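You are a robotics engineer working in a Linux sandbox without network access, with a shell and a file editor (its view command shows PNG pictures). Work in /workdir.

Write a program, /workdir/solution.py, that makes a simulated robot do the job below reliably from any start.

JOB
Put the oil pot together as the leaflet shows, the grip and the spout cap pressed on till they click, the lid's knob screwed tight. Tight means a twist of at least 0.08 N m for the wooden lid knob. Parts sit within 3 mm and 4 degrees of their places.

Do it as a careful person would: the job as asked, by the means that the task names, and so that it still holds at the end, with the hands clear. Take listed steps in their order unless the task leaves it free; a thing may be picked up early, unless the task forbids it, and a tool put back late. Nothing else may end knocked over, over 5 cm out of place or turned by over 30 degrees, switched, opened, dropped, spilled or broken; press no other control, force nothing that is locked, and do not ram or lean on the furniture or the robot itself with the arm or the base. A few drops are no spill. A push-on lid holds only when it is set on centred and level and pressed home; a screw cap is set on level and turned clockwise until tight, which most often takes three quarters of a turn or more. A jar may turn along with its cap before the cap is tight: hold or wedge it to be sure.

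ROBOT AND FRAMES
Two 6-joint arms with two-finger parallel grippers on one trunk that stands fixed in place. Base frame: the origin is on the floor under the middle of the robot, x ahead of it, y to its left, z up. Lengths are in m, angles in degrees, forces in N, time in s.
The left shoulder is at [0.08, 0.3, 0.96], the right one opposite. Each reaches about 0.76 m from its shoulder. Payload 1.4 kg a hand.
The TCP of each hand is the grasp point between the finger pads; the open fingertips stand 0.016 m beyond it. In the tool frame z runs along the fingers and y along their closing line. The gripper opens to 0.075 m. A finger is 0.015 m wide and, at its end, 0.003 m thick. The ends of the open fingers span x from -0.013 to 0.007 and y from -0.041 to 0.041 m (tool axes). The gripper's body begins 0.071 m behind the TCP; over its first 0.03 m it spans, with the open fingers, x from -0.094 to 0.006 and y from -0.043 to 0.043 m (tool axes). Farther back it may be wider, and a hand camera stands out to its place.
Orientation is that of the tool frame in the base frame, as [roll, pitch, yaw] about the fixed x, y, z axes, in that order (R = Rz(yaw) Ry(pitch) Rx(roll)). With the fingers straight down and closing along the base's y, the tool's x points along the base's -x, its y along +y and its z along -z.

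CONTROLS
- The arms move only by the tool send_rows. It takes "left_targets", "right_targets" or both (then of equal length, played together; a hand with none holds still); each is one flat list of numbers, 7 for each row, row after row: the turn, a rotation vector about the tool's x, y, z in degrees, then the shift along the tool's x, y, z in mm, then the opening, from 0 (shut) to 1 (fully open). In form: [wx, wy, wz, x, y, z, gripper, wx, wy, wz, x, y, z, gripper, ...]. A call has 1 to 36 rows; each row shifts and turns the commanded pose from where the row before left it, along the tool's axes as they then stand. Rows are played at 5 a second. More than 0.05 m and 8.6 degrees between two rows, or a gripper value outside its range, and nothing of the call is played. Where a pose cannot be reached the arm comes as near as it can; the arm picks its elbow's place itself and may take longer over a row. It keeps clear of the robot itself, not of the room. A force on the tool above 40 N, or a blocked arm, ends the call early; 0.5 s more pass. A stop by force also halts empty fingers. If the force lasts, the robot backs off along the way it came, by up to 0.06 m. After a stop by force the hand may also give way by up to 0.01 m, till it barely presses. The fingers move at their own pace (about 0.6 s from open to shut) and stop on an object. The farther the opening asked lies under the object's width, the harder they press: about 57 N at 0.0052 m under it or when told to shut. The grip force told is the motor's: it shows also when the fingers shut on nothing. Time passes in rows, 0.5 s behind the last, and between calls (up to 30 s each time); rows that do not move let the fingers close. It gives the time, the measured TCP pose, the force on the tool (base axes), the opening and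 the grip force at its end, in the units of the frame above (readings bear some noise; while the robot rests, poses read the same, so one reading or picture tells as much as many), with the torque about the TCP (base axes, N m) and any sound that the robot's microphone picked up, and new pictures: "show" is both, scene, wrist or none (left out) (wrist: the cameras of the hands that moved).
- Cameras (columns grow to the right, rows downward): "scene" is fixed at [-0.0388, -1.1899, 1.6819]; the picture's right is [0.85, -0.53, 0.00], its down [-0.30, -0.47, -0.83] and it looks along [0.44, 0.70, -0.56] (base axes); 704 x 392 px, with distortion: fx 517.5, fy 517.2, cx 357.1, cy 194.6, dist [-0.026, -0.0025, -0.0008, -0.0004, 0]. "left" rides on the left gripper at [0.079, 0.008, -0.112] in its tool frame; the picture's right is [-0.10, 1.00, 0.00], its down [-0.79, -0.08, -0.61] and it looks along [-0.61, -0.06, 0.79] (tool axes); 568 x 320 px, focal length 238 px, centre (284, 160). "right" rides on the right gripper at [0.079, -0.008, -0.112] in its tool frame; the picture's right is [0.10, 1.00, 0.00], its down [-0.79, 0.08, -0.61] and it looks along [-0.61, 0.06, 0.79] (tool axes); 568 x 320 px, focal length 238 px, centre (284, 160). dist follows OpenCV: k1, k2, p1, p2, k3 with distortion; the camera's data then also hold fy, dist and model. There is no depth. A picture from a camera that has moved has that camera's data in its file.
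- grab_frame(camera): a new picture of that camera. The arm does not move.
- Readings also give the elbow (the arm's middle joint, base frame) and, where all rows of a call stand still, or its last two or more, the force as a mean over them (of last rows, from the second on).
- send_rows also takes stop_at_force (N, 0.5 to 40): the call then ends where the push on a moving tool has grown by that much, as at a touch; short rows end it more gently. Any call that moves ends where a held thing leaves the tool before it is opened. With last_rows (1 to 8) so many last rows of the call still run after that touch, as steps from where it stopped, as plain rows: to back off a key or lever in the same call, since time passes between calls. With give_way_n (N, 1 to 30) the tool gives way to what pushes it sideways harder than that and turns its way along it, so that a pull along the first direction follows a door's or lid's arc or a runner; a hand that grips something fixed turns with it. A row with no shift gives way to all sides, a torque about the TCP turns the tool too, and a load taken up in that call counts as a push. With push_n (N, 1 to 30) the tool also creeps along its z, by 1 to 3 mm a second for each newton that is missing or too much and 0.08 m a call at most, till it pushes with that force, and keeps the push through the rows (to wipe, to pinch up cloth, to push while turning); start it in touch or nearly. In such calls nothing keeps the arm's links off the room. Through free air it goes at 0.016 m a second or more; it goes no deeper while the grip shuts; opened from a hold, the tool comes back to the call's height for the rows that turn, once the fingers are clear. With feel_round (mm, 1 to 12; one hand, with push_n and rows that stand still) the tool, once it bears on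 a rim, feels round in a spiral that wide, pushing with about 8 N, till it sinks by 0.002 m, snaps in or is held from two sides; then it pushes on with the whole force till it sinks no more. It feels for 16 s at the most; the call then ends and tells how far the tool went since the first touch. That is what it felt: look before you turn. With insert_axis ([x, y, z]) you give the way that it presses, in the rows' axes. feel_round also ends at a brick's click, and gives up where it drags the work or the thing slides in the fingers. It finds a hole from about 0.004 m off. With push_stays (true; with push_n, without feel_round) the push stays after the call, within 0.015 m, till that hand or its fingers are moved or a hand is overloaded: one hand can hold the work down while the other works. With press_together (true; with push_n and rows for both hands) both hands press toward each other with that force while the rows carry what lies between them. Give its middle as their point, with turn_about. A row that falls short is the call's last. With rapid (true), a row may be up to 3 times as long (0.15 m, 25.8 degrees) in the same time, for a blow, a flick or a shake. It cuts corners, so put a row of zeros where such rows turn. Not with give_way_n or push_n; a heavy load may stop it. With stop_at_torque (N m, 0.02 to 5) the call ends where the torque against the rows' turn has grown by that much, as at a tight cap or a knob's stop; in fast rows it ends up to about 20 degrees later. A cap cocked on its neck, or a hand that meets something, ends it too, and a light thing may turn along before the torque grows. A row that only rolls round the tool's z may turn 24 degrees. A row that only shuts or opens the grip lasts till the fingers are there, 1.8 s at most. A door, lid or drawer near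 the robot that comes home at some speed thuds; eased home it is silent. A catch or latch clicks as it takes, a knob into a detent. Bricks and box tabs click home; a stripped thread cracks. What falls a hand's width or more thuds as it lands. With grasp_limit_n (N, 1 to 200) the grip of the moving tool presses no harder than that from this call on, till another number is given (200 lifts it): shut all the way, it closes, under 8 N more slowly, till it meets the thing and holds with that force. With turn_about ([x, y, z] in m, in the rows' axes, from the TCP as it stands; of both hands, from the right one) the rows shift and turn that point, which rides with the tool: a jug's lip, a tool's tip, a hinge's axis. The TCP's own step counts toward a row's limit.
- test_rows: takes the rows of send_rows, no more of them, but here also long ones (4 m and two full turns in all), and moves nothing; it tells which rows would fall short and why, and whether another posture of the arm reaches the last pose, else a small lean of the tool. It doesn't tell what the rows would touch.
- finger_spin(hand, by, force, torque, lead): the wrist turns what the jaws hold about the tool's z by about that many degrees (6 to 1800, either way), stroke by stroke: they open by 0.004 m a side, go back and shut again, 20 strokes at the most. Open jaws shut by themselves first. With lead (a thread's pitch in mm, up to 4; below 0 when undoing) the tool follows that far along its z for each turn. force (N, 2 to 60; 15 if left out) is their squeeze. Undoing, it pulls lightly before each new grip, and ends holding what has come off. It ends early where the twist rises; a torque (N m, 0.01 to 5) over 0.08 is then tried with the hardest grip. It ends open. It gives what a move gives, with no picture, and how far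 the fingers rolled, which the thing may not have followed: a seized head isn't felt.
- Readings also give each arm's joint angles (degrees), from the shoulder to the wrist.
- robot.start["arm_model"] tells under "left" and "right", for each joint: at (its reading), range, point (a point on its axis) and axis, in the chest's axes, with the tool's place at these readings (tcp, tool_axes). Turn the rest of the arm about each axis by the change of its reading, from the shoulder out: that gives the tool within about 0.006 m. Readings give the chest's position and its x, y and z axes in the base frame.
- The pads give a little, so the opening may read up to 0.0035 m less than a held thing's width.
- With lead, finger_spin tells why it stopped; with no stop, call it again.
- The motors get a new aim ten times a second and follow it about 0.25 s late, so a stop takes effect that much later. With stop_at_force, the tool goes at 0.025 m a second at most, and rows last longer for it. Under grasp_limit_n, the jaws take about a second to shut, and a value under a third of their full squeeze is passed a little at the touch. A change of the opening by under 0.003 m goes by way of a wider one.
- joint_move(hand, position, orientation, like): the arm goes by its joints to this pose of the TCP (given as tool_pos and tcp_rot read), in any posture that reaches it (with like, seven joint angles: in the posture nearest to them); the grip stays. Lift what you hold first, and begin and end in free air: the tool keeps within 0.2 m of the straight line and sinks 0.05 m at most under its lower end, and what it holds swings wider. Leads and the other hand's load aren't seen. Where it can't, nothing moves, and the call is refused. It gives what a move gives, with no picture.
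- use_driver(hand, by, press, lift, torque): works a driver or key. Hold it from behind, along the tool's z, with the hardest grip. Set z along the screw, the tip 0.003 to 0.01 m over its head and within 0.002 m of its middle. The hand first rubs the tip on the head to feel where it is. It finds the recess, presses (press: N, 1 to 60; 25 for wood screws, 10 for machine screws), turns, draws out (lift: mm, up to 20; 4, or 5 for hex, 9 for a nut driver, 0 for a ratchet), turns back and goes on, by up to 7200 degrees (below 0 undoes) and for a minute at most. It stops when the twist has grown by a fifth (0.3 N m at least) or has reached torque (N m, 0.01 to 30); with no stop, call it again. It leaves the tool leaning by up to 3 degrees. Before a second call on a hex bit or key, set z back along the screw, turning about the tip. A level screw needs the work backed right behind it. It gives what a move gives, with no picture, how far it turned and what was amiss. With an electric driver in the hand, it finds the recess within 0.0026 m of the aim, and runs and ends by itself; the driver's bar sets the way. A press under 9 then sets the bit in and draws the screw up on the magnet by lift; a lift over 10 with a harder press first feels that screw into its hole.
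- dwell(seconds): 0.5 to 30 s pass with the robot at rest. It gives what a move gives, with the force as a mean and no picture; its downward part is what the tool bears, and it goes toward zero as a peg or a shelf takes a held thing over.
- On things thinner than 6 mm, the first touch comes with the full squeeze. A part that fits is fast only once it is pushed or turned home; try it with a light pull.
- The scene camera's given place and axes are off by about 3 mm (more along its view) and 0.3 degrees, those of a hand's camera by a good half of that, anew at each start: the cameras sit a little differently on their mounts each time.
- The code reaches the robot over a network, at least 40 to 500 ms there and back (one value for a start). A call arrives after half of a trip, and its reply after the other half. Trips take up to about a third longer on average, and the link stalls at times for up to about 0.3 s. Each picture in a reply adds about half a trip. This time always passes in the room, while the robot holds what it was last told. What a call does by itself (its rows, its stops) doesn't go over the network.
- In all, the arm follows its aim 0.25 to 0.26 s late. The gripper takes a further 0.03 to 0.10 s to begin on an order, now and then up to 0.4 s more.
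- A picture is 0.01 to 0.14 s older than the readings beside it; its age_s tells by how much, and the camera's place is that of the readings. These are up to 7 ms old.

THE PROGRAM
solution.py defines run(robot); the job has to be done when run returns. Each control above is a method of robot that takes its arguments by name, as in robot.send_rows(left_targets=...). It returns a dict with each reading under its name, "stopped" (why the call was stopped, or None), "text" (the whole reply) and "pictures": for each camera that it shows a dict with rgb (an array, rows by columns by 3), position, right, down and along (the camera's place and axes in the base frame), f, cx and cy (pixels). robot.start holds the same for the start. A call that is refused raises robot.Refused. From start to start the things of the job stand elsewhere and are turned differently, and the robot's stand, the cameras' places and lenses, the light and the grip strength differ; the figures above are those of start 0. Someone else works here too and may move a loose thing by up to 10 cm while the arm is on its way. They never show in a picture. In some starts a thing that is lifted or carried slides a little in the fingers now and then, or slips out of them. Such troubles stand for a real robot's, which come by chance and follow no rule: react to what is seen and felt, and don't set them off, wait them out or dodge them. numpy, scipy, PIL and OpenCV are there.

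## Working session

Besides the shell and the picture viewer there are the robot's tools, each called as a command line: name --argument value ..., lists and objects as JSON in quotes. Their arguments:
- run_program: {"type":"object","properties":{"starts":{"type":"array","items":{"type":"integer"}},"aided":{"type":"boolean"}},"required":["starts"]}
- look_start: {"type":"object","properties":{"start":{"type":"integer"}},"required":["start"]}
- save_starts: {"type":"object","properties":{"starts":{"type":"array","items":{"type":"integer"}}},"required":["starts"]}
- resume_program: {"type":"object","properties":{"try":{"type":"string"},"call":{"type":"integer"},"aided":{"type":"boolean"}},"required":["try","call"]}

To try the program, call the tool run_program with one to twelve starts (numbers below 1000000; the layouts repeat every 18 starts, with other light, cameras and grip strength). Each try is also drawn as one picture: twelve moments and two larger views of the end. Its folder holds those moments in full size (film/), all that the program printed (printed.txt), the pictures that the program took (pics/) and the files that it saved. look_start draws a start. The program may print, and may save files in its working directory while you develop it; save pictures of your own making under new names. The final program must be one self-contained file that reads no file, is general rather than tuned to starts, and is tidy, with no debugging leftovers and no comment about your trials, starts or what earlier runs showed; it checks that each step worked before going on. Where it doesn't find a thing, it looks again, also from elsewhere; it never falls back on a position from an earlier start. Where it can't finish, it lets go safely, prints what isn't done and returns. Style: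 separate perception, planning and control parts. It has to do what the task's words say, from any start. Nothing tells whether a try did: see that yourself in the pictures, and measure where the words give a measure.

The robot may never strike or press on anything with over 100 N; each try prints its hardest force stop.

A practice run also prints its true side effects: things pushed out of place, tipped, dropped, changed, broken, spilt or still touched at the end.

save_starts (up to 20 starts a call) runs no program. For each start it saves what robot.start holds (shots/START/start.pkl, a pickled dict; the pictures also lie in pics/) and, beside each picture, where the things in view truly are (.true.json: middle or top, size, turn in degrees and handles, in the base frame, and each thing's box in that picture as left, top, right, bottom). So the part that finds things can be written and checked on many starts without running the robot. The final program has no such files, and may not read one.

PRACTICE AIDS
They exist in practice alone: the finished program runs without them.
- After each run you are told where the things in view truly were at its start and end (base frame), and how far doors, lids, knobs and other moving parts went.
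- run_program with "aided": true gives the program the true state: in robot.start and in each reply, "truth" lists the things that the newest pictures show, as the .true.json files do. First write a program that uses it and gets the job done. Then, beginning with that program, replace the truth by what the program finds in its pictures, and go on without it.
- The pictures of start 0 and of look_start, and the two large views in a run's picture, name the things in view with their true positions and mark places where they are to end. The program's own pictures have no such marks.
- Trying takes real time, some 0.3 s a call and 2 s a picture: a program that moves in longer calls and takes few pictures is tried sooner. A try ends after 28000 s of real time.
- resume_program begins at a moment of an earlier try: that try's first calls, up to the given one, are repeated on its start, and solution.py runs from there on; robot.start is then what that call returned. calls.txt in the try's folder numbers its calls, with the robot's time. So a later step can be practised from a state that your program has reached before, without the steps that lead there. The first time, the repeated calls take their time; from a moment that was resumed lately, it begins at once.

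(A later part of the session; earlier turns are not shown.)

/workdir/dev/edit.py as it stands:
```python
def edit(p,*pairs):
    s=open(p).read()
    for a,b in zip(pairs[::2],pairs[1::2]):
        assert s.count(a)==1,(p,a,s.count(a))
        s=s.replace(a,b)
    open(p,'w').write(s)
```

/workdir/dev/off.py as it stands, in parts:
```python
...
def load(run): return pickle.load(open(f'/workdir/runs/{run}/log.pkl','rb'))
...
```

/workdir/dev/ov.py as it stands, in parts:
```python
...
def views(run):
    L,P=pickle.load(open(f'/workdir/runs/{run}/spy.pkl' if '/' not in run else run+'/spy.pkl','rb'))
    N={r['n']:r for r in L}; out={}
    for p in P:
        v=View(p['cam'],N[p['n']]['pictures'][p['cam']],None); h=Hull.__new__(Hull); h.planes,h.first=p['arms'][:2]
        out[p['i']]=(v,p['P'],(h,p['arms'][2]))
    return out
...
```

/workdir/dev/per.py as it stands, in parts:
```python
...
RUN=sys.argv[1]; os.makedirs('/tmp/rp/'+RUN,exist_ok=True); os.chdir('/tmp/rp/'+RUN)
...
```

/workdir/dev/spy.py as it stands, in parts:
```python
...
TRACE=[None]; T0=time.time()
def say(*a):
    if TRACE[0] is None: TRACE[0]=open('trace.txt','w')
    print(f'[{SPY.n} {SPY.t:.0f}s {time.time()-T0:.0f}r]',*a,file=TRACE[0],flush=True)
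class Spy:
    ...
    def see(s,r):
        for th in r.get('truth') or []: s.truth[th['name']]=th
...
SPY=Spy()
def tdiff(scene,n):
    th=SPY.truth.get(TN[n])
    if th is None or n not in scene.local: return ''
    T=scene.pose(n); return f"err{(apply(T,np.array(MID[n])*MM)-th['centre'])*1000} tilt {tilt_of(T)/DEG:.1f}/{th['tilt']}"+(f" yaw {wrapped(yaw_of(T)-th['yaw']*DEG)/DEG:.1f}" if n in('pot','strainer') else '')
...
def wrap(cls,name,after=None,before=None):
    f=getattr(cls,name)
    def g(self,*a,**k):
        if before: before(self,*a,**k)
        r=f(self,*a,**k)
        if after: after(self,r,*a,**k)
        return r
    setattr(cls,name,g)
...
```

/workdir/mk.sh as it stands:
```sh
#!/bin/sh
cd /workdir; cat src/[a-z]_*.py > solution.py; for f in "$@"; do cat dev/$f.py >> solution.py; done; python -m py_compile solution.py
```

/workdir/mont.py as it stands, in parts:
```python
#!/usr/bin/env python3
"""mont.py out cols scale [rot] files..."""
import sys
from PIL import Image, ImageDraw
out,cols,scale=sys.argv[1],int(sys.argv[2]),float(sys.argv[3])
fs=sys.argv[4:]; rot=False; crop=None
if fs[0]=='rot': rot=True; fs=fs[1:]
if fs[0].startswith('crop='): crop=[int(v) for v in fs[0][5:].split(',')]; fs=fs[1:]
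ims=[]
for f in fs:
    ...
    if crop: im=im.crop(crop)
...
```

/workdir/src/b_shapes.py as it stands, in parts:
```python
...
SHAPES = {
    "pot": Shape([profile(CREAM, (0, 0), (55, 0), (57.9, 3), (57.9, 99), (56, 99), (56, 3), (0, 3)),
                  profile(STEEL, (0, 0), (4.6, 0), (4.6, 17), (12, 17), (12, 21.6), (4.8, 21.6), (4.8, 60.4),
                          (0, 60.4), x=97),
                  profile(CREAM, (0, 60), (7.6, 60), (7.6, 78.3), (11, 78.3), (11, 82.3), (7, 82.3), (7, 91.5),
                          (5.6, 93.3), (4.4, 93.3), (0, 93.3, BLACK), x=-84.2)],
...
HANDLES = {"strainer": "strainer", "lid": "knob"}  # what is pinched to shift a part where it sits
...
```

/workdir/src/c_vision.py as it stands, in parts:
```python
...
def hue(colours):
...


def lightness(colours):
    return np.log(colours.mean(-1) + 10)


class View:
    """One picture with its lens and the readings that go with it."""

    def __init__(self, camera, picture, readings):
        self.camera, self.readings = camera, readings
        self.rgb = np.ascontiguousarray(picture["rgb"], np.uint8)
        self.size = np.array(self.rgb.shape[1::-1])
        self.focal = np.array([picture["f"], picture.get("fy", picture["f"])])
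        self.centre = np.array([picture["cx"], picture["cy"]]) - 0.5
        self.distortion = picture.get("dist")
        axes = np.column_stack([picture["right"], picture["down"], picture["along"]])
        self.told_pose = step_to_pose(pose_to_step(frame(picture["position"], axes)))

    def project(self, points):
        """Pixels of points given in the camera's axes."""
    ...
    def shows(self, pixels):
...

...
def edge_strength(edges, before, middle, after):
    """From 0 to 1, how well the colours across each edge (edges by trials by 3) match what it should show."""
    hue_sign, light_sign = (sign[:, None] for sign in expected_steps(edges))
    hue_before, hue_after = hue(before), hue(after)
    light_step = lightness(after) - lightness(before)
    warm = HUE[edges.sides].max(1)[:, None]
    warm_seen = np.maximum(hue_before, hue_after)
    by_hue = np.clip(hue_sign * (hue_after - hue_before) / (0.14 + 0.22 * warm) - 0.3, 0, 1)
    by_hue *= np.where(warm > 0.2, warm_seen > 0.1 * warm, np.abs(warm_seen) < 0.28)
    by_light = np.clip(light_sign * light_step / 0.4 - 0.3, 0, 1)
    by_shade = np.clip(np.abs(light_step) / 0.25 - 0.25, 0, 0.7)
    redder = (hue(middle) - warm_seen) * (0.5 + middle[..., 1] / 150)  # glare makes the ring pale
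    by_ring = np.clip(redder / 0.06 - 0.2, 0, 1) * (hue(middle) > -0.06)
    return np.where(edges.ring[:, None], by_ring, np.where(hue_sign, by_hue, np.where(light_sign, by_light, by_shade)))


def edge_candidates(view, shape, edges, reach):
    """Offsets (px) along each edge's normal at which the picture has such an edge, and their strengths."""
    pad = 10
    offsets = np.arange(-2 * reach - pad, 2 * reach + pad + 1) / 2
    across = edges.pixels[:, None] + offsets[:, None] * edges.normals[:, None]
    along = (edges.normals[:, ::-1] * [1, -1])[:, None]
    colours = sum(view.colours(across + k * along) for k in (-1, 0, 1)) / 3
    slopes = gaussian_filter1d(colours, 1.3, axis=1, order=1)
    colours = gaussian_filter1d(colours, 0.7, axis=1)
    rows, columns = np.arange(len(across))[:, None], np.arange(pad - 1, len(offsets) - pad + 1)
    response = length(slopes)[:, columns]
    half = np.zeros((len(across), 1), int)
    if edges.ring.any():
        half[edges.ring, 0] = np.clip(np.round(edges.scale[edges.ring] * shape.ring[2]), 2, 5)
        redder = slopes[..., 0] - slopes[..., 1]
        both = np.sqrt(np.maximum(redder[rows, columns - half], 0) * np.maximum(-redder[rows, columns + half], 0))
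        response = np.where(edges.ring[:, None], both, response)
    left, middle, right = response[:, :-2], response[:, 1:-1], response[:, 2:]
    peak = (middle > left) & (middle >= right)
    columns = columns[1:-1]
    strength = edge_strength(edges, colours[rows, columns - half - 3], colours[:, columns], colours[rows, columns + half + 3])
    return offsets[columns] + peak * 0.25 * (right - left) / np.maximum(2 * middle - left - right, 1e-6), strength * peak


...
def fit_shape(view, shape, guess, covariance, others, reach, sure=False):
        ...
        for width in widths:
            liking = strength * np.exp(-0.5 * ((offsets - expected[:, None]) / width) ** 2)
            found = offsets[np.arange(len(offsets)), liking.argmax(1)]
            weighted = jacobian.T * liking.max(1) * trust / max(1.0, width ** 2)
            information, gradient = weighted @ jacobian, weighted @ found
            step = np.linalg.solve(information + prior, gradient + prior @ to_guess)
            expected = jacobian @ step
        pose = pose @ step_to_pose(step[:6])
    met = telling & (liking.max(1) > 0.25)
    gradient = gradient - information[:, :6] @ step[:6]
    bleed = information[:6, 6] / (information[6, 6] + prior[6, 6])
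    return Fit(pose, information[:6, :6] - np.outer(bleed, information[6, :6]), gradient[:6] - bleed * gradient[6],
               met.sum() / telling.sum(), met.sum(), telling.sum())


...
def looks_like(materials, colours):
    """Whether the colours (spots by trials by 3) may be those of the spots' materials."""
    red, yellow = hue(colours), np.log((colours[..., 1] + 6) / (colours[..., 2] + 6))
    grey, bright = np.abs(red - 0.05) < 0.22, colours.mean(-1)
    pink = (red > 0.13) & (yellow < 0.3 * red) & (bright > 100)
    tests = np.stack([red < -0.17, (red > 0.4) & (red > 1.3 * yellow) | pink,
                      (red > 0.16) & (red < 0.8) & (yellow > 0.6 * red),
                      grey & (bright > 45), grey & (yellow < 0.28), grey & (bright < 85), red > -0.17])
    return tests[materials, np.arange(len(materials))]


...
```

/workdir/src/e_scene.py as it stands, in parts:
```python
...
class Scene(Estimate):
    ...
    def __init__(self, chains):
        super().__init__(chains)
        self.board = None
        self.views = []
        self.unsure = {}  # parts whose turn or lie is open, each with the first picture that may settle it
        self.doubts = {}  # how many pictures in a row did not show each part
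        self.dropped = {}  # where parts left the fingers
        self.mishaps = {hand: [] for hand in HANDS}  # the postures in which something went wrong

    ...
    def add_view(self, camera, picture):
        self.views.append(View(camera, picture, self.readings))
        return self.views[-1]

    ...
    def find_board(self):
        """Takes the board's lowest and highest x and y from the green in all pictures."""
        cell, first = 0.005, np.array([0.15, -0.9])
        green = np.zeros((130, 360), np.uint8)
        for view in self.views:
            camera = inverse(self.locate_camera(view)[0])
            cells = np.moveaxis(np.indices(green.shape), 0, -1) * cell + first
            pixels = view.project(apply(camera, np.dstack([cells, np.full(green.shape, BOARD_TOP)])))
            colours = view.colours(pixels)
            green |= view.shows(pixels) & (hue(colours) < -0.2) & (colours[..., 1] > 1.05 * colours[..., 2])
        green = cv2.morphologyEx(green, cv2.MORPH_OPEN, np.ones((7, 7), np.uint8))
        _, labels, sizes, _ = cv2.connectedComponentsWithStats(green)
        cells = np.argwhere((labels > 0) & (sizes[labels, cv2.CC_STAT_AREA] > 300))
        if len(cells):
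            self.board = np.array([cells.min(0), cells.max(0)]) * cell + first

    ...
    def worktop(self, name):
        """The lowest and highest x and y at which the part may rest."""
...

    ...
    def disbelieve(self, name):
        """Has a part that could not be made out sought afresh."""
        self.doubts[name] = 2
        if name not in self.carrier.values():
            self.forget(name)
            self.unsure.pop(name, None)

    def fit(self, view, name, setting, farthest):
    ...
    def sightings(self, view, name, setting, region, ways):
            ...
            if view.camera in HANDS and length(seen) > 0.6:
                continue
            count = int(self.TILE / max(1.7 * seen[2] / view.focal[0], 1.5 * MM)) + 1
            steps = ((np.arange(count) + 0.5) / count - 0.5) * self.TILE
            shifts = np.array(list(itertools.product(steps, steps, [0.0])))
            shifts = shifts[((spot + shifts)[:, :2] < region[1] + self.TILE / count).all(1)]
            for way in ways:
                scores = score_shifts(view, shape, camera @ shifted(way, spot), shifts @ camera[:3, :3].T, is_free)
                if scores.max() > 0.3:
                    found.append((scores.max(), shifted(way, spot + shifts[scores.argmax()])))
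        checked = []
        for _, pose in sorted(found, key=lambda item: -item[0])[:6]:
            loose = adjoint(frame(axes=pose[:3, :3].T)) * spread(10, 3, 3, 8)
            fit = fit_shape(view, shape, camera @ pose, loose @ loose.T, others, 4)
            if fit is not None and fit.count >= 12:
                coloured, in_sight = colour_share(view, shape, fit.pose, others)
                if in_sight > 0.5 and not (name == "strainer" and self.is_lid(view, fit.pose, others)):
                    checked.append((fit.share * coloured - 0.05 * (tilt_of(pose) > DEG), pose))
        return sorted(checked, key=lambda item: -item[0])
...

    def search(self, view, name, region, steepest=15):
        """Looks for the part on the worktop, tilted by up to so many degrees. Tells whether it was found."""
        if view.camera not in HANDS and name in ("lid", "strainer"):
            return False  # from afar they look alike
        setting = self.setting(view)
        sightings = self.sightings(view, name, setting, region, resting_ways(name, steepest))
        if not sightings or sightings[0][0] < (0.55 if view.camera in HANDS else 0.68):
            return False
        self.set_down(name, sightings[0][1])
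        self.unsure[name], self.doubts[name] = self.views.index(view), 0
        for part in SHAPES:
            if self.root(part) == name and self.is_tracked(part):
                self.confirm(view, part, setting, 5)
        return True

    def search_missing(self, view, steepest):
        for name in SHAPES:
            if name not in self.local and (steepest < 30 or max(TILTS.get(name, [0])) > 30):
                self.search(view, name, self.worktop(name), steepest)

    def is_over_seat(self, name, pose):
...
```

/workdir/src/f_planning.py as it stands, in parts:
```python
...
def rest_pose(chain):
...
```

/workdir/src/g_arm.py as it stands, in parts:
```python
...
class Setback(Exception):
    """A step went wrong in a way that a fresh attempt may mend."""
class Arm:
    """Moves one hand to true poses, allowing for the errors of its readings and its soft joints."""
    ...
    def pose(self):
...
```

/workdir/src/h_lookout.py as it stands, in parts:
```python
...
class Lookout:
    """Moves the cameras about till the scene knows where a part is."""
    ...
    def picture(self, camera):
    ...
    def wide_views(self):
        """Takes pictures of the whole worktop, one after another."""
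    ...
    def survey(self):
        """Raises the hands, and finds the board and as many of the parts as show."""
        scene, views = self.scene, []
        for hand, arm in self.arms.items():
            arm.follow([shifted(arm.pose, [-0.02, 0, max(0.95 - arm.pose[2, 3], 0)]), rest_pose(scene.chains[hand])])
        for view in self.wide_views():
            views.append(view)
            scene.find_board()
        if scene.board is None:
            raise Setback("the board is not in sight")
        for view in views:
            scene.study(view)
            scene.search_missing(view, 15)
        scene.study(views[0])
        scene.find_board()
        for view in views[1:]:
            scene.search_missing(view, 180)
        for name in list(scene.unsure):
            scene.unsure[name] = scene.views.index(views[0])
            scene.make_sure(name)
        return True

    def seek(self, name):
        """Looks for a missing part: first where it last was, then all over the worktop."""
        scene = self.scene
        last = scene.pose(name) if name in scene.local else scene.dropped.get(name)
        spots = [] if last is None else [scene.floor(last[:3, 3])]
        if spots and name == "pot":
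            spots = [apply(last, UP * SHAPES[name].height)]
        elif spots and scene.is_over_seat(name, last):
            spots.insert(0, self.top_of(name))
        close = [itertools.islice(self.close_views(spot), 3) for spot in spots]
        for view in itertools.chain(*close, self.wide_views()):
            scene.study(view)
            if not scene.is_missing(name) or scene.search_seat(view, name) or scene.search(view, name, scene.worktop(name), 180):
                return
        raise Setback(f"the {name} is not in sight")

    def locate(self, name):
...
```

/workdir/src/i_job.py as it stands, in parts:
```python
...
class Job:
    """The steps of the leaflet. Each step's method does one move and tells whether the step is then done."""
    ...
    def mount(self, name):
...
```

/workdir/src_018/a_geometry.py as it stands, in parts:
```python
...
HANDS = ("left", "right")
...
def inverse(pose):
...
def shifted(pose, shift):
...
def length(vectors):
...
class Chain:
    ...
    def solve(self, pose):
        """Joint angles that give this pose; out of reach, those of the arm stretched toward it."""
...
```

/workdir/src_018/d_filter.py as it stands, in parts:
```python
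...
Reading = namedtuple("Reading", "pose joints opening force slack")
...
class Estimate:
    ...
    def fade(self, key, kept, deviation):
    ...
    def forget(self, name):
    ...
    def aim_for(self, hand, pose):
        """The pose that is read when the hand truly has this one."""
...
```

```bash
cd /workdir && cat > dev/light.py <<'E'
import pickle,sys,numpy as np,cv2,glob
rows=[]
for st in sorted(int(p.split('/')[-1]) for p in glob.glob('/workdir/shots/*')):
    S=pickle.load(open(f'/workdir/shots/{st}/start.pkl','rb'))
    for c,p in S['pictures'].items():
        im=np.asarray(p['rgb'],np.float32); b=cv2.GaussianBlur(im,(0,0),2)
        h=np.log((b[...,0]+6)/(b[...,1]+6)); m=(h<-0.15)&(b[...,1]>1.02*b[...,2]); m=cv2.erode(m.astype(np.uint8),np.ones((7,7)))>0
        if m.sum()<300: continue
        g=np.median(b[m],0); n=np.median(np.abs(im-b)[m].mean(1))
        rows.append((st,st%18,c,g[1],np.log((g[0]+6)/(g[1]+6)),np.log((g[1]+6)/(g[2]+6)),n,(im.min(2)>245).mean()))
for k,name in ((3,'G'),(4,'hue'),(5,'yellow'),(6,'noise'),(7,'sat')):
    for cams in (('left','right'),('scene',)):
        r=sorted([x for x in rows if x[2] in cams],key=lambda x:x[k]); f=lambda x:f'{x[0]}({x[1]}){x[2][0]}:{x[k]:.3g}'
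        print(name,cams[0],'low',*map(f,r[:5]),'| med %.3g |'%r[len(r)//2][k],'high',*map(f,r[-7:]))
print([x for x in rows if x[0]==5])
E
python dev/light.py
```

```text
G left low 150(6)r:82.2 1(1)r:92.8 16(16)r:102 16(16)l:104 5(5)r:110 | med 142 | high 104(14)l:182 143(17)l:185 126(0)r:190 14(14)r:190 28(10)r:192 4(4)l:194 107(17)l:248
G scene low 147(3)s:75.2 10(10)s:83 11(11)s:98.8 146(2)s:107 1(1)s:112 | med 138 | high 112(4)s:166 17(17)s:169 35(17)s:169 122(14)s:171 148(4)s:174 13(13)s:177 101(11)s:188
hue left low 132(6)r:-0.462 133(7)r:-0.385 142(16)l:-0.374 11(11)l:-0.369 12(12)r:-0.367 | med -0.291 | high 152(8)r:-0.21 147(3)l:-0.206 125(17)r:-0.196 100(10)r:-0.191 28(10)l:-0.183 126(0)r:-0.181 108(0)l:-0.161
hue scene low 10(10)s:-0.485 120(12)s:-0.428 9(9)s:-0.385 15(15)s:-0.381 133(7)s:-0.379 | med -0.299 | high 13(13)s:-0.236 28(10)s:-0.233 101(11)s:-0.227 14(14)s:-0.223 125(17)s:-0.216 119(11)s:-0.214 100(10)s:-0.187
yellow left low 139(13)r:0.158 132(6)r:0.165 4(4)l:0.17 14(14)r:0.178 10(10)r:0.178 | med 0.267 | high 131(5)l:0.368 1(1)r:0.368 16(16)l:0.372 115(7)r:0.378 122(14)r:0.385 144(0)l:0.387 108(0)l:0.394
yellow scene low 139(13)s:0.172 5(5)s:0.189 11(11)s:0.201 137(11)s:0.204 135(9)s:0.205 | med 0.285 | high 144(0)s:0.396 152(8)s:0.402 8(8)s:0.405 27(9)s:0.405 1(1)s:0.407 136(10)s:0.482 10(10)s:0.498
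noise left low 146(2)r:0.565 9(9)r:0.58 16(16)r:0.589 27(9)r:0.601 111(3)l:0.607 | med 0.814 | high 109(1)l:1.25 14(14)l:1.27 100(10)r:1.27 151(7)l:1.35 118(10)r:1.57 28(10)r:1.65 10(10)r:2.17
noise scene low 115(7)s:0.75 140(14)s:0.783 152(8)s:0.818 101(11)s:0.838 14(14)s:0.854 | med 1.13 | high 145(1)s:1.62 133(7)s:1.66 125(17)s:1.71 103(13)s:1.73 7(7)s:1.8 11(11)s:1.86 151(7)s:1.97
sat left low 1(1)r:0 5(5)r:0 9(9)l:0 11(11)l:0 16(16)r:0 | med 0.0019 | high 14(14)r:0.0421 17(17)l:0.0422 102(12)l:0.0485 4(4)l:0.0521 143(17)l:0.0547 107(17)l:0.185 5(5)l:0.263
sat scene low 1(1)s:0 10(10)s:0 14(14)s:0 28(10)s:0 105(15)s:0 | med 0.00389 | high 126(0)s:0.0215 13(13)s:0.0231 15(15)s:0.0253 122(14)s:0.0299 35(17)s:0.0324 112(4)s:0.0471 148(4)s:0.0633
[(5, 5, 'scene', np.float32(120.16615), np.float32(-0.35069826), np.float32(0.18889716), np.float32(1.3702686), np.float64(3.261247680890538e-05)), (5, 5, 'right', np.float32(109.61496), np.float32(-0.35309735), np.float32(0.21552832), np.float32(0.6736883), np.float64(0.0)), (5, 5, 'left', np.float32(130.60962), np.float32(-0.34313402), np.float32(0.22898176), np.float32(0.966568), np.float64(0.26321522887323945))]
```

```bash
cd /workdir && cat >> dev/light.py <<'E'
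A=np.array([x[3:6] for x in rows],float); t=((A[:,1]+.295)+(A[:,2]-.27))/2; s=(A[:,2]-A[:,1])/2
print('temp',np.percentile(t,[0,2,10,50,90,98,100]).round(3),'sat',np.percentile(s,[0,2,10,50,90,98,100]).round(3),np.corrcoef([A[:,0],t,s]).round(2))
o=np.argsort(t); print([(rows[i][0],rows[i][2][0],round(t[i],2)) for i in [*o[:7],*o[-9:]]])
o=np.argsort(s); print([(rows[i][0],rows[i][2][0],round(s[i],2)) for i in [*o[:7],*o[-5:]]])
E
python dev/light.py | tail -6 | sed 's/np.float64//g'; python mont.py pics/ext.png 3 0.9 shots/108/pics/000_left.png shots/132/pics/000_right.png shots/107/pics/000_left.png shots/150/pics/000_right.png shots/100/pics/000_right.png shots/126/pics/000_right.png
```

```text
[(5, 5, 'scene', np.float32(120.16615), np.float32(-0.35069826), np.float32(0.18889716), np.float32(1.3702686), (3.261247680890538e-05)), (5, 5, 'right', np.float32(109.61496), np.float32(-0.35309735), np.float32(0.21552832), np.float32(0.6736883), (0.0)), (5, 5, 'left', np.float32(130.60962), np.float32(-0.34313402), np.float32(0.22898176), np.float32(0.966568), (0.26321522887323945))]
temp [-0.136 -0.072 -0.044  0.004  0.055  0.085  0.129] sat [0.204 0.236 0.252 0.28  0.32  0.377 0.492] [[ 1.   -0.12 -0.53]
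 [-0.12  1.    0.18]
 [-0.53  0.18  1.  ]]
[(132, 'r', (-0.14)), (139, 's', (-0.08)), (139, 'r', (-0.07)), (11, 'l', (-0.07)), (137, 's', (-0.07)), (133, 'r', (-0.07)), (133, 's', (-0.07)), (28, 'l', (0.07)), (131, 'l', (0.08)), (16, 'l', (0.08)), (125, 'r', (0.08)), (147, 'l', (0.09)), (144, 's', (0.09)), (100, 's', (0.09)), (136, 's', (0.1)), (108, 'l', (0.13))]
[(10, 'r', (0.2)), (14, 's', (0.22)), (13, 'r', (0.23)), (28, 's', (0.23)), (4, 'l', (0.24)), (14, 'l', (0.24)), (100, 'r', (0.24)), (27, 's', (0.39)), (8, 's', (0.39)), (136, 's', (0.39)), (120, 's', (0.41)), (10, 's', (0.49))]
```

View /workdir/pics/ext.png

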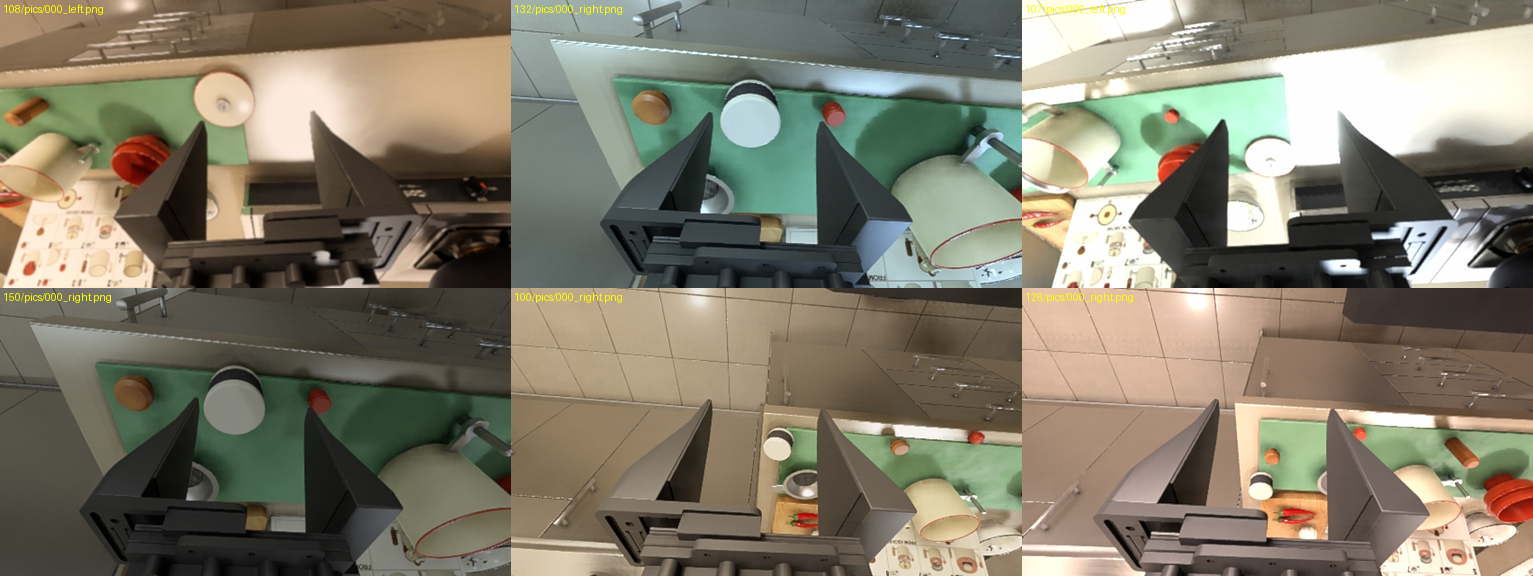

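```bash
cd /workdir && ls -lt dev | head -12; ls runs/018_start5 | head -30; ls runs/018_start5/pics | head -30; head -c 600 runs/018_start5/pics/$(ls runs/018_start5/pics | grep json | head -1); echo; head -5 runs/018_start5/calls.txt | cut -c1-300; cat dev/per.py
```

```text
total 252
-rw-r--r-- 1 agent agent  1457 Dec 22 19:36 light.py
-rw-r--r-- 1 agent agent  9723 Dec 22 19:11 spy.py
-rw-r--r-- 1 agent agent  1249 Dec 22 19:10 t9.py
-rw-r--r-- 1 agent agent  1782 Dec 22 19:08 t8.py
-rw-r--r-- 1 agent agent  1867 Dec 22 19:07 t4.py
-rw-r--r-- 1 agent agent  2649 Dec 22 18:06 dry.py
-rw-r--r-- 1 agent agent  1051 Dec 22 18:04 patch017.py
-rw-r--r-- 1 agent agent  2730 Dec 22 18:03 per.py
-rw-r--r-- 1 agent agent   376 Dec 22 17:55 sur.py
-rw-r--r-- 1 agent agent  1339 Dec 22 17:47 replay.py
-rw-r--r-- 1 agent agent  1139 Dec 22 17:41 fr.py
calls.txt
ck_148.pkl
ck_17.pkl
ck_186.pkl
ck_207.pkl
ck_226.pkl
ck_245.pkl
ck_262.pkl
ck_282.pkl
ck_302.pkl
ck_54.pkl
ck_96.pkl
ck_99.pkl
film
film.png
pics
printed.txt
solution.py
trace.txt
000_left.json
000_left.png
000_right.json
000_right.png
000_scene.json
000_scene.png
004_scene.json
004_scene.png
006_left.json
006_left.png
009_left.json
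009_left.png
011_left.json
011_left.png
016_right.json
016_right.png
019_right.json
019_right.png
021_right.json
021_right.png
027_right.json
027_right.png
029_right.json
029_right.png
039_right.json
039_right.png
041_right.json
041_right.png
045_left.json
045_left.png
{"position": [0.3209, 0.3093, 0.9955], "right": [0.0964, 0.9953, 0.0062], "down": [0.7832, -0.0797, 0.6167], "along": [0.6144, -0.0546, -0.7872], "f": 237.5, "cx": 284.0, "cy": 160.0, "age_s": 0.043}
1 2.6 s send_rows
2 5.2 s send_rows
3 5.3 s grab_frame
4 7.4 s send_rows
5 8.2 s send_rows
# per.py RUN [stop call]: perception-only replay of the recorded scene operations with the present source
import sys,pickle,glob,os
RUN=sys.argv[1]; os.makedirs('/tmp/rp/'+RUN,exist_ok=True); os.chdir('/tmp/rp/'+RUN)
for f in sorted(glob.glob(os.environ.get('SRC','/workdir/src')+'/[a-z]_*.py'))+['/workdir/dev/spy.py']: exec(compile(open(f).read(),f,'exec'))
L,_=pickle.load(open(f'/workdir/runs/{RUN}/spy.pkl','rb')); N={r['n']:r for r in L}; ops=pickle.load(open(f'/workdir/runs/{RUN}/ops.pkl','rb'))
STOP=int(sys.argv[2]) if len(sys.argv)>2 else 1e9
TRACE[0]=sys.stdout; SPY.start=L[0]; SPY.Refused=KeyError
ck=L[0].get('ck')
if ck: SPY.start=ck['start']
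job=Job(SPY); sc=job.scene
if ck: restore(job,ck)
FITS=[]
wrap(Scene,'fuse',lambda self,r,view,name,fit,*a:SPY.quiet or FITS.append(dict(n=SPY.n,i=self.views.index(view),cam=view.camera,name=name,fit=tuple(fit),s=self.surprise,ok=r,root=self.root(name),told=view.told_pose,rd={h:tuple(x) for h,x in view.readings.items()},true=tpose(name),est=self.pose(name))))
if os.path.exists('/workdir/dev/patch.py'): exec(open('/workdir/dev/patch.py').read())
ERR=[]
for name,args,n,unsure in ops:
    if n>STOP: break
    SPY.n=n; SPY.see(N[n]); SPY.t=N[n].get('time_s') or SPY.t
    a=[(sc.views[x[1]] if x[0]=='view' else [sc.views[i] for i in x[1]] if x[0]=='views' else N[x[1]]) if isinstance(x,tuple) and isinstance(x[0],str) else x for x in args]
    if name=='add_view': a[1]=a[1]['pictures'][a[0]]
    if name=='make_sure' and a[0] in unsure and a[0] in sc.unsure: sc.unsure[a[0]]=min(unsure[a[0]],sc.unsure[a[0]])
    try: r=(globals().get('op_'+name) or getattr(sc,name))(*a)
    except KeyError as e: say('KEYERROR',name,e); continue
    if name=='study':
        for p in ('cup','strainer','lid','knob'):
            if r.get(p) and sc.root(p)=='pot' and tpose(p) is not None:
                m=pose_to_step(inverse(tpose('pot')@frame(foot_on_pot(p)))@tpose(p))/U; e=sc.misfit(p)/U
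                ERR.append((p,sc.root('lid')=='pot',*(e-m)[[0,1,2,5]])); say('   SITS',p,e,tmis(p))
s=np.array([f['s'] for f in FITS]); print('SUM',RUN,'fits',len(s),'median %.1f mean(clip70) %.2f'%(np.median(s),np.minimum(s,70).mean()),'>20:',(s>20).sum(),'>70:',(s>70).sum())
for p,l in(('cup',0),('cup',1),('strainer',0),('strainer',1),('lid',1),('knob',1)):
    e=np.array([x[2:] for x in ERR if x[:2]==(p,l)])
    if len(e): print('SUM  ',p,l,len(e),'mean',e.mean(0)[:3+(p=='strainer')],'rms',np.sqrt((e**2).mean(0))[:3+(p=='strainer')])
for h in HANDS: print('SUM  ',h,*[(k[1],(sc.mean[v]/(U if k[1]=='foot' else DEG)).round(1).tolist()) for k,v in sc.at.items() if k[0]==h and k[1]!='play'])
pickle.dump((L,SPY.pics),open('spy.pkl','wb')); pickle.dump(FITS,open('fits.pkl','wb'))
```

```bash
cd /workdir && python - <<'E'
import re
exec(open('dev/edit.py').read())
edit('src/c_vision.py','''def lightness(colours):
    return np.log(colours.mean(-1) + 10)
''','''def yellowness(colours):
    return np.log((colours[..., 1] + 6) / (colours[..., 2] + 6))


def lightness(colours):
    return np.log(colours.mean(-1) + 10)


def is_green(colours):
    red, yellow = hue(colours), yellowness(colours)
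    return (red < -0.08) & (yellow > 0.05) & (yellow - red > 0.34)


def is_glaring(colours):
    return colours.min(-1) > 240


def colour_cast(rgb, otherwise):
    """How much redder and less blue than in white light the picture shows the green board, if it shows it."""
    colours = cv2.resize(rgb, None, fx=0.25, fy=0.25, interpolation=cv2.INTER_AREA).astype(float)
    green = colours[is_green(colours) & (colours.max(-1) < 245)]
    return np.median(hue(green) + yellowness(green)) / 2 + 0.012 if len(green) > 150 else otherwise
''','''    """One picture with its lens and the readings that go with it."""

    def __init__(self, camera, picture, readings):
        self.camera, self.readings = camera, readings
        self.rgb = np.ascontiguousarray(picture["rgb"], np.uint8)
''','''    """One picture, freed of its colour cast, with its lens and the readings that go with it."""

    def __init__(self, camera, picture, readings, last_cast):
        self.camera, self.readings = camera, readings
        rgb = np.ascontiguousarray(picture["rgb"], np.uint8)
        self.cast = colour_cast(rgb, last_cast)
        unclipped = np.clip((255.0 - rgb.min(-1, keepdims=True)) / 40, 0, 1)
        self.rgb = np.clip(rgb * np.exp(self.cast * unclipped * [-1, 0, 1]), 0, 255).round().astype(np.uint8)
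''','''    by_ring = np.clip(redder / 0.06 - 0.2, 0, 1) * (hue(middle) > -0.06)
''','''    washed_out = (is_glaring(before) | is_glaring(after)) & (np.minimum(hue_before, hue_after) < -0.1)
    by_ring = np.maximum(np.clip(redder / 0.06 - 0.2, 0, 1) * (hue(middle) > -0.06), 0.24 * washed_out)
''','''        both = np.sqrt(np.maximum(redder[rows, columns - half], 0) * np.maximum(-redder[rows, columns + half], 0))
        response = np.where(edges.ring[:, None], both, response)
''','''        rising, falling = np.maximum(redder[rows, columns - half], 0), np.maximum(-redder[rows, columns + half], 0)
        response = np.where(edges.ring[:, None], np.sqrt(rising * falling) + 0.05 * (rising + falling), response)
''','''    met = telling & (liking.max(1) > 0.25)
''','''    met = telling & (liking.max(1) > 0.25)
    glare = is_glaring(view.colours(edges.pixels[:, None] + edges.normals[:, None] * [[-2], [2]])).any(1)
    sought = np.where(edges.ring & glare & ~met, 0.3, telling).sum()
''','''met.sum() / telling.sum(), met.sum(), telling.sum())''','''met.sum() / sought, met.sum(), sought)''',
'''hue(colours), np.log((colours[..., 1] + 6) / (colours[..., 2] + 6))
    grey''','''hue(colours), yellowness(colours)
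    grey''')
edit('src/e_scene.py','''        self.views.append(View(camera, picture, self.readings))
''','''        last_cast = next((view.cast for view in reversed(self.views) if view.camera == camera), 0.0)
        self.views.append(View(camera, picture, self.readings, last_cast))
''','''            colours = view.colours(pixels)
            green |= view.shows(pixels) & (hue(colours) < -0.2) & (colours[..., 1] > 1.05 * colours[..., 2])
''','''            colours = view.colours(pixels)
            green |= view.shows(pixels) & is_green(colours) & (hue(colours) < -0.17)
''','''        self.mishaps = {''','''        self.decoys = []  # parts, each with a place where something else was taken for it
        self.mishaps = {''','''        if name not in self.carrier.values():
            self.forget(name)
''','''        if name not in self.carrier.values():
            self.decoys.append((name, self.pose(name)[:2, 3]))
            self.forget(name)
''','''                if scores.max() > 0.3:
                    found.append((scores.max(), shifted(way, spot + shifts[scores.argmax()])))
''','''                pose = shifted(way, spot + shifts[scores.argmax()])
                if scores.max() > 0.3 and all(length(pose[:2, 3] - place) > 0.025 for part, place in self.decoys if part == name):
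                    found.append((scores.max(), pose))
''','''    def search(self, view, name, region, steepest=15):''','''    def search(self, view, name, region, steepest=15, least_score=0.55):''',
'''sightings[0][0] < (0.55 if view.camera in HANDS else 0.68):''','''sightings[0][0] < max(least_score, 0.68 * (view.camera not in HANDS)):''',
'''    def search_missing(self, view, steepest):''','''    def search_missing(self, view, steepest, least_score):''',
'''self.worktop(name), steepest)
''','''self.worktop(name), steepest, least_score)
''')
edit('src/h_lookout.py','''            scene.search_missing(view, 15)
''','''            scene.search_missing(view, 15, 0.7)
''','''        for view in views[1:]:
            scene.search_missing(view, 180)
''','''        for steepest, view in itertools.product((15, 180), views[1:]):
            scene.search_missing(view, steepest, 0.55)
''','''        for view in itertools.chain(*close, self.wide_views()):
''','''        first = len(scene.views)
        for view in itertools.chain(*close, self.wide_views()):
''','''        raise Setback(f"the {name} is not in sight")
''','''        if not any(scene.search(view, name, scene.worktop(name), 180, 0.4) for view in scene.views[first:]):
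            scene.decoys.clear()
            raise Setback(f"the {name} is not in sight")
''')
E
cat > dev/s5.py <<'E'
# survey replay from saved pictures (no spy.pkl): s5.py RUN START
import sys,pickle,glob,os,json
for f in sorted(glob.glob(os.environ.get('SRC','/workdir/src')+'/[a-z]_*.py'))+['/workdir/dev/spy.py']: exec(compile(open(f).read(),f,'exec'))
TRACE[0]=sys.stdout; S=pickle.load(open(f'/workdir/shots/{sys.argv[2]}/start.pkl','rb')); SPY.start=S; SPY.Refused=KeyError
for f in glob.glob(f'/workdir/shots/{sys.argv[2]}/pics/*.true.json'): SPY.see({'truth':json.load(open(f))['things']})
job=Job(SPY); sc=job.scene; mount={h:inverse(sc.readings[h].pose)@View(h,S['pictures'][h],None,0).told_pose for h in HANDS}
def rd(h,P): return Reading(P,sc.chains[h].solve(P),.075,np.zeros(3),np.zeros(6))
def wide(self):
    for f in sorted(glob.glob(f'/workdir/runs/{sys.argv[1]}/pics/*.png'))[3:10]:
        c=f.split('_')[-1][:-4]; p=json.load(open(f[:-3]+'json')); p['rgb']=cv2.imread(f)[...,::-1]
        sc.readings={h:rd(h,View(h,p,None,0).told_pose@inverse(mount[h]) if h==c else sc.aim_for(h,rest_pose(sc.chains[h]))) for h in HANDS}
        for h in HANDS: sc.fade((h,'play'),0.,sc.PLAY)
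        v=sc.add_view(c,p); print(f[-14:],round(v.cast,3)); yield v
Lookout.wide_views=wide; Arm.follow=lambda *a,**k:0
job.lookout.survey(); print(sc.board*1000,sc.unsure); [say(n,tdiff(sc,n)) for n in SHAPES]
E
./mk.sh; export OMP_NUM_THREADS=1; python dev/s5.py 018_start5 5 | cut -c1-200
```

```text
/004_scene.png -0.06
s/006_left.png -0.063
s/009_left.png -0.052
s/011_left.png -0.048
/016_right.png -0.068
/019_right.png -0.069
/021_right.png -0.077
[0 0s 0r] look 0 scene 
[0 0s 1r]   search 0 pot True [(0.81, [446.0, -46.0], 0)] err[ 7.3  9.3 -0. ] tilt 0.0/0 yaw 89.0
[0 0s 1r]   search 0 cup True [(0.8, [458.0, 149.0], 0), (0.77, [450.0, 133.0], 0)] err[1.  3.7 0. ] tilt 0.0/0
[0 0s 3r]   search 0 cartridge True [(0.96, [319.0, -241.0], 0), (0.92, [311.0, -238.0], 13)] err[-0.9  0.4 -0. ] tilt 0.0/0
[0 0s 3r]   search 0 grip True [(0.79, [312.0, -108.0], 0)] err[-0.3  1.1  0.7] tilt 1.7/0
[0 0s 3r]   search 0 knob True [(0.91, [430.0, -388.0], 0)] err[ 0.3 -1.6  0. ] tilt 0.0/0
[0 0s 3r]   search 0 cap True [(0.82, [345.0, 137.0], 0), (0.82, [344.0, 133.0], 0)] err[-1.1  3.6 -0. ] tilt 0.0/0
[0 0s 3r] look 1 left pot+.91/107/.9/1.0/2 cup+.82/56/1.0/1.0/0 cart+.97/67/1.0/1.0/0 grip+.82/32/1.0/1.0/0 knob+.96/24/.9/1.0/0 cap+.89/17/.9/1.0/0 cup+.93/114/1.0/1.0/2 cap+1.00/16/1.0/.1/2
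[0 0s 5r]   search 1 lid True [(0.82, [359.0, 310.0], 0), (0.77, [358.0, 312.0], 9)] err[-1.   2.   2.3] tilt 1.2/0
[0 0s 5r] look 2 left lid+.82/66/1.0/1.0/0 pot+.89/129/1.0/1.0/13 cup+.94/81/.9/.6/4 grip+.93/37/1.0/.7/1 cap+.90/27/1.0/1.0/0 lid+.74/49/1.0/1.0/3
[0 0s 6r] look 3 left pot+.83/121/1.0/1.0/7 cup+.80/61/1.0/.9/5 cart+.79/22/.8/.6/3 grip+.88/23/1.0/.6/1 cap+1.00/33/1.0/1.0/1 lid?.70/9/.0/.0/-1
[0 0s 6r] look 4 right pot+.55/24/.0/.0/0 cart+.82/49/1.0/.3/2 knob+1.00/37/1.0/1.0/1
[0 0s 6r]   search 4 strainer True [(0.85, [445.0, -268.0], 0)] err[ -0.3 -27.4   0.3] tilt 0.0/0 yaw 178.0
[0 0s 6r] look 5 right stra+.85/90/1.0/1.0/0 pot+.90/100/1.0/.8/3 cup+.90/111/1.0/1.0/3 cart+.98/65/1.0/.8/0 stra+.94/94/1.0/1.0/0 grip+.99/72/1.0/1.0/4 knob+1.00/41/.9/1.0/1 cap+1.00/22/1.0/.9/0
[0 0s 7r] look 6 right pot+.87/125/.8/.8/15 cup+.81/50/1.0/.7/3 stra+.88/64/1.0/.5/4 grip+1.00/72/1.0/1.0/5 cap+1.00/14/.8/.7/0
[0 0s 7r] look 0 scene pot+.92/108/.9/1.0/1 cup+.82/56/.9/1.0/0 cart+.99/66/1.0/1.0/0 stra+.95/60/1.0/1.0/0 grip+.79/30/1.0/1.0/0 knob+.96/24/.9/1.0/0 cap+.89/17/.9/1.0/0 lid+.77/46/1.0/1.0/2
[0 0s 9r]   turn pot True 5 [146.   2.] err[-0.9 -0.7  0. ] tilt 0.1/0 yaw -1.0
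[0 0s 9r]   lie cup True 6 [227.   0.] err[ 0.   0.9 -0. ] tilt 0.2/0
[0 0s 9r]   lie cartridge True 3 [132.   0.] err[-1.8  0.4  0. ] tilt 0.0/0
[0 0s 9r]   lie grip True 5 [157.   0.] err[-0.5 -0.2  0.6] tilt 0.4/0
[0 0s 9r]   lie knob False 0 None err[-1.3 -1.5 -0. ] tilt 0.0/0
[0 0s 9r]   lie cap False 0 None err[-0.2  0.5  0. ] tilt 0.0/0
[0 0s 10r]   lie lid True 4 [84.4  0. ] err[-2.1  0.4  1.8] tilt 1.0/0
[0 0s 11r]   turn strainer True 6 [57.6  6.5] err[-1.6 -0.7  0.3] tilt 0.1/0 yaw 1.0
[[ 305. -450.]
 [ 525.  290.]] {'knob': 0, 'cap': 0}
[0 0s 11r] pot err[-0.6 -0.8  0. ] tilt 0.2/0 yaw -1.0
[0 0s 11r] cup err[-0.1  0.7 -0. ] tilt 0.2/0
[0 0s 11r] cartridge err[-1.6  0.4  0. ] tilt 0.0/0
[0 0s 11r] strainer err[-1.6 -0.7  0.3] tilt 0.1/0 yaw 1.0
[0 0s 11r] grip err[-0.4 -0.3  0.5] tilt 0.4/0
[0 0s 11r] knob err[-1.  -1.6 -0. ] tilt 0.0/0
[0 0s 11r] cap err[-0.2  0.4  0. ] tilt 0.0/0
[0 0s 11r] lid err[-2.1  0.4  1.8] tilt 1.0/0
```

```bash
cd /workdir && export OMP_NUM_THREADS=1; (for s in 14 4 16; do SRC=/workdir/src_018 python - 018_start$s <<'E' 2>&1 | grep "SUM 018\|SUM   lid\|SUM   stra\|Error"
import sys
s=open('/workdir/dev/per.py').read().replace("exec(compile(open(f).read(),f,'exec'))","exec(compile(open(f).read().replace(\"wrap(Job,'push_tab'\",\"0 and wrap(Job,'push_tab'\"),f,'exec'))").replace('/tmp/rp/','/tmp/rpo/').replace('patch.py','nopatch.py')
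exec(s)
E
done > /tmp/old.txt) & cat > dev/patch.py <<'E'
if RUN.startswith('018'):
    HANDLES['pot']='grip'
    def op_search_missing(v,s): return sc.search_missing(v,s,0.55)
E
for s in 14 4 16; do python dev/per.py 018_start$s 2>&1 | grep "SUM 018\|SUM   lid\|SUM   stra\|Error"; done; wait; echo OLD; cat /tmp/old.txt
```

```text
SUM 018_start14 fits 498 median 1.9 mean(clip70) 5.06 >20: 27 >70: 2
SUM   strainer 0 7 mean [ 0.6  1.5  0.4 -1.5] rms [0.6 1.6 0.4 1.5]
SUM   lid 1 41 mean [0.8 0.6 0.4] rms [1.1 0.8 0.8]
SUM 018_start4 fits 454 median 1.2 mean(clip70) 2.18 >20: 1 >70: 0
SUM   strainer 0 7 mean [0.4 0.1 0.8 0.7] rms [0.5 0.4 0.8 0.7]
SUM   lid 1 38 mean [0.  0.1 0. ] rms [0.5 0.5 0.6]
SUM 018_start16 fits 461 median 1.2 mean(clip70) 2.48 >20: 3 >70: 1
SUM   strainer 0 8 mean [ 0.5 -0.7  0.   0.7] rms [0.5 0.8 0.2 0.7]
SUM   lid 1 40 mean [ 0.1 -0.2 -0.1] rms [0.4 0.6 0.5]
OLD
SUM 018_start14 fits 495 median 1.5 mean(clip70) 3.83 >20: 13 >70: 1
SUM   strainer 0 7 mean [ 0.4  1.1  0.4 -1.3] rms [0.4 1.1 0.4 1.3]
SUM   lid 1 41 mean [0.8 0.3 0.3] rms [1.  0.5 0.7]
SUM 018_start4 fits 454 median 1.2 mean(clip70) 2.13 >20: 1 >70: 0
SUM   strainer 0 7 mean [0.4 0.1 0.8 0.6] rms [0.5 0.3 0.8 0.6]
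SUM   lid 1 38 mean [0.  0.1 0.1] rms [0.5 0.5 0.6]
SUM 018_start16 fits 456 median 1.1 mean(clip70) 2.18 >20: 2 >70: 0
SUM   strainer 0 7 mean [ 0.5 -0.7  0.1  0.8] rms [0.5 0.8 0.2 0.8]
SUM   lid 1 41 mean [ 0.2 -0.2 -0.1] rms [0.5 0.6 0.5]
```

```bash
cd /workdir && export OMP_NUM_THREADS=1; python - <<'E'
exec(open('dev/edit.py').read())
edit('src/c_vision.py','''    washed_out = (is_glaring(before) | is_glaring(after)) & (np.minimum(hue_before, hue_after) < -0.1)
    by_ring = np.maximum(np.clip(redder / 0.06 - 0.2, 0, 1) * (hue(middle) > -0.06), 0.24 * washed_out)
''','''    by_ring = np.clip(redder / 0.06 - 0.2, 0, 1) * (hue(middle) > -0.06)
''','''        rising, falling = np.maximum(redder[rows, columns - half], 0), np.maximum(-redder[rows, columns + half], 0)
        response = np.where(edges.ring[:, None], np.sqrt(rising * falling) + 0.05 * (rising + falling), response)
''','''        both = np.sqrt(np.maximum(redder[rows, columns - half], 0) * np.maximum(-redder[rows, columns + half], 0))
        response = np.where(edges.ring[:, None], both, response)
''')
E
for s in 14 16; do python dev/per.py 018_start$s 2>&1 | grep "SUM 018\|SUM   lid\|SUM   stra\|Error" & done; wait; python dev/s5.py 018_start5 5 | grep -o "search . lid.*\|lid[+?-][^ ]*\|lie lid.*\|search . stra.*" | cut -c1-150
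```

```text
SUM 018_start14 fits 497 median 1.8 mean(clip70) 4.19 >20: 18 >70: 1
SUM   strainer 0 7 mean [ 0.5  1.2  0.4 -1.3] rms [0.5 1.3 0.4 1.3]
SUM   lid 1 41 mean [0.9 0.6 0.4] rms [1.1 0.7 0.8]
SUM 018_start16 fits 459 median 1.2 mean(clip70) 2.27 >20: 2 >70: 0
SUM   strainer 0 8 mean [ 0.5 -0.7  0.2  0.7] rms [0.5 0.8 0.2 0.7]
SUM   lid 1 40 mean [ 0.1 -0.2 -0.1] rms [0.4 0.6 0.5]
search 1 lid True [(0.82, [359.0, 310.0], 0), (0.78, [356.0, 312.0], 9)] err[-0.5  1.9  0.5] tilt 0.7/0
lid+.83/66/1.0/1.0/0
lid+.77/52/1.0/1.0/1
lid?.70/9/.0/.0/-1
search 4 strainer True [(0.85, [445.0, -268.0], 0)] err[ -0.3 -27.5   0.3] tilt 0.0/0 yaw 178.0
lid+.80/48/1.0/1.0/2
lie lid True 4 [87.3  0. ] err[-2.1  0.7  0.4] tilt 1.4/0
```

```bash
cd /workdir && export OMP_NUM_THREADS=1; python dev/dry.py 0 2>&1 | tail -2; ./mk.sh spy
```

```text
The oil pot is put together.
0 calls 400 pics 100 time 734.400000000024
```

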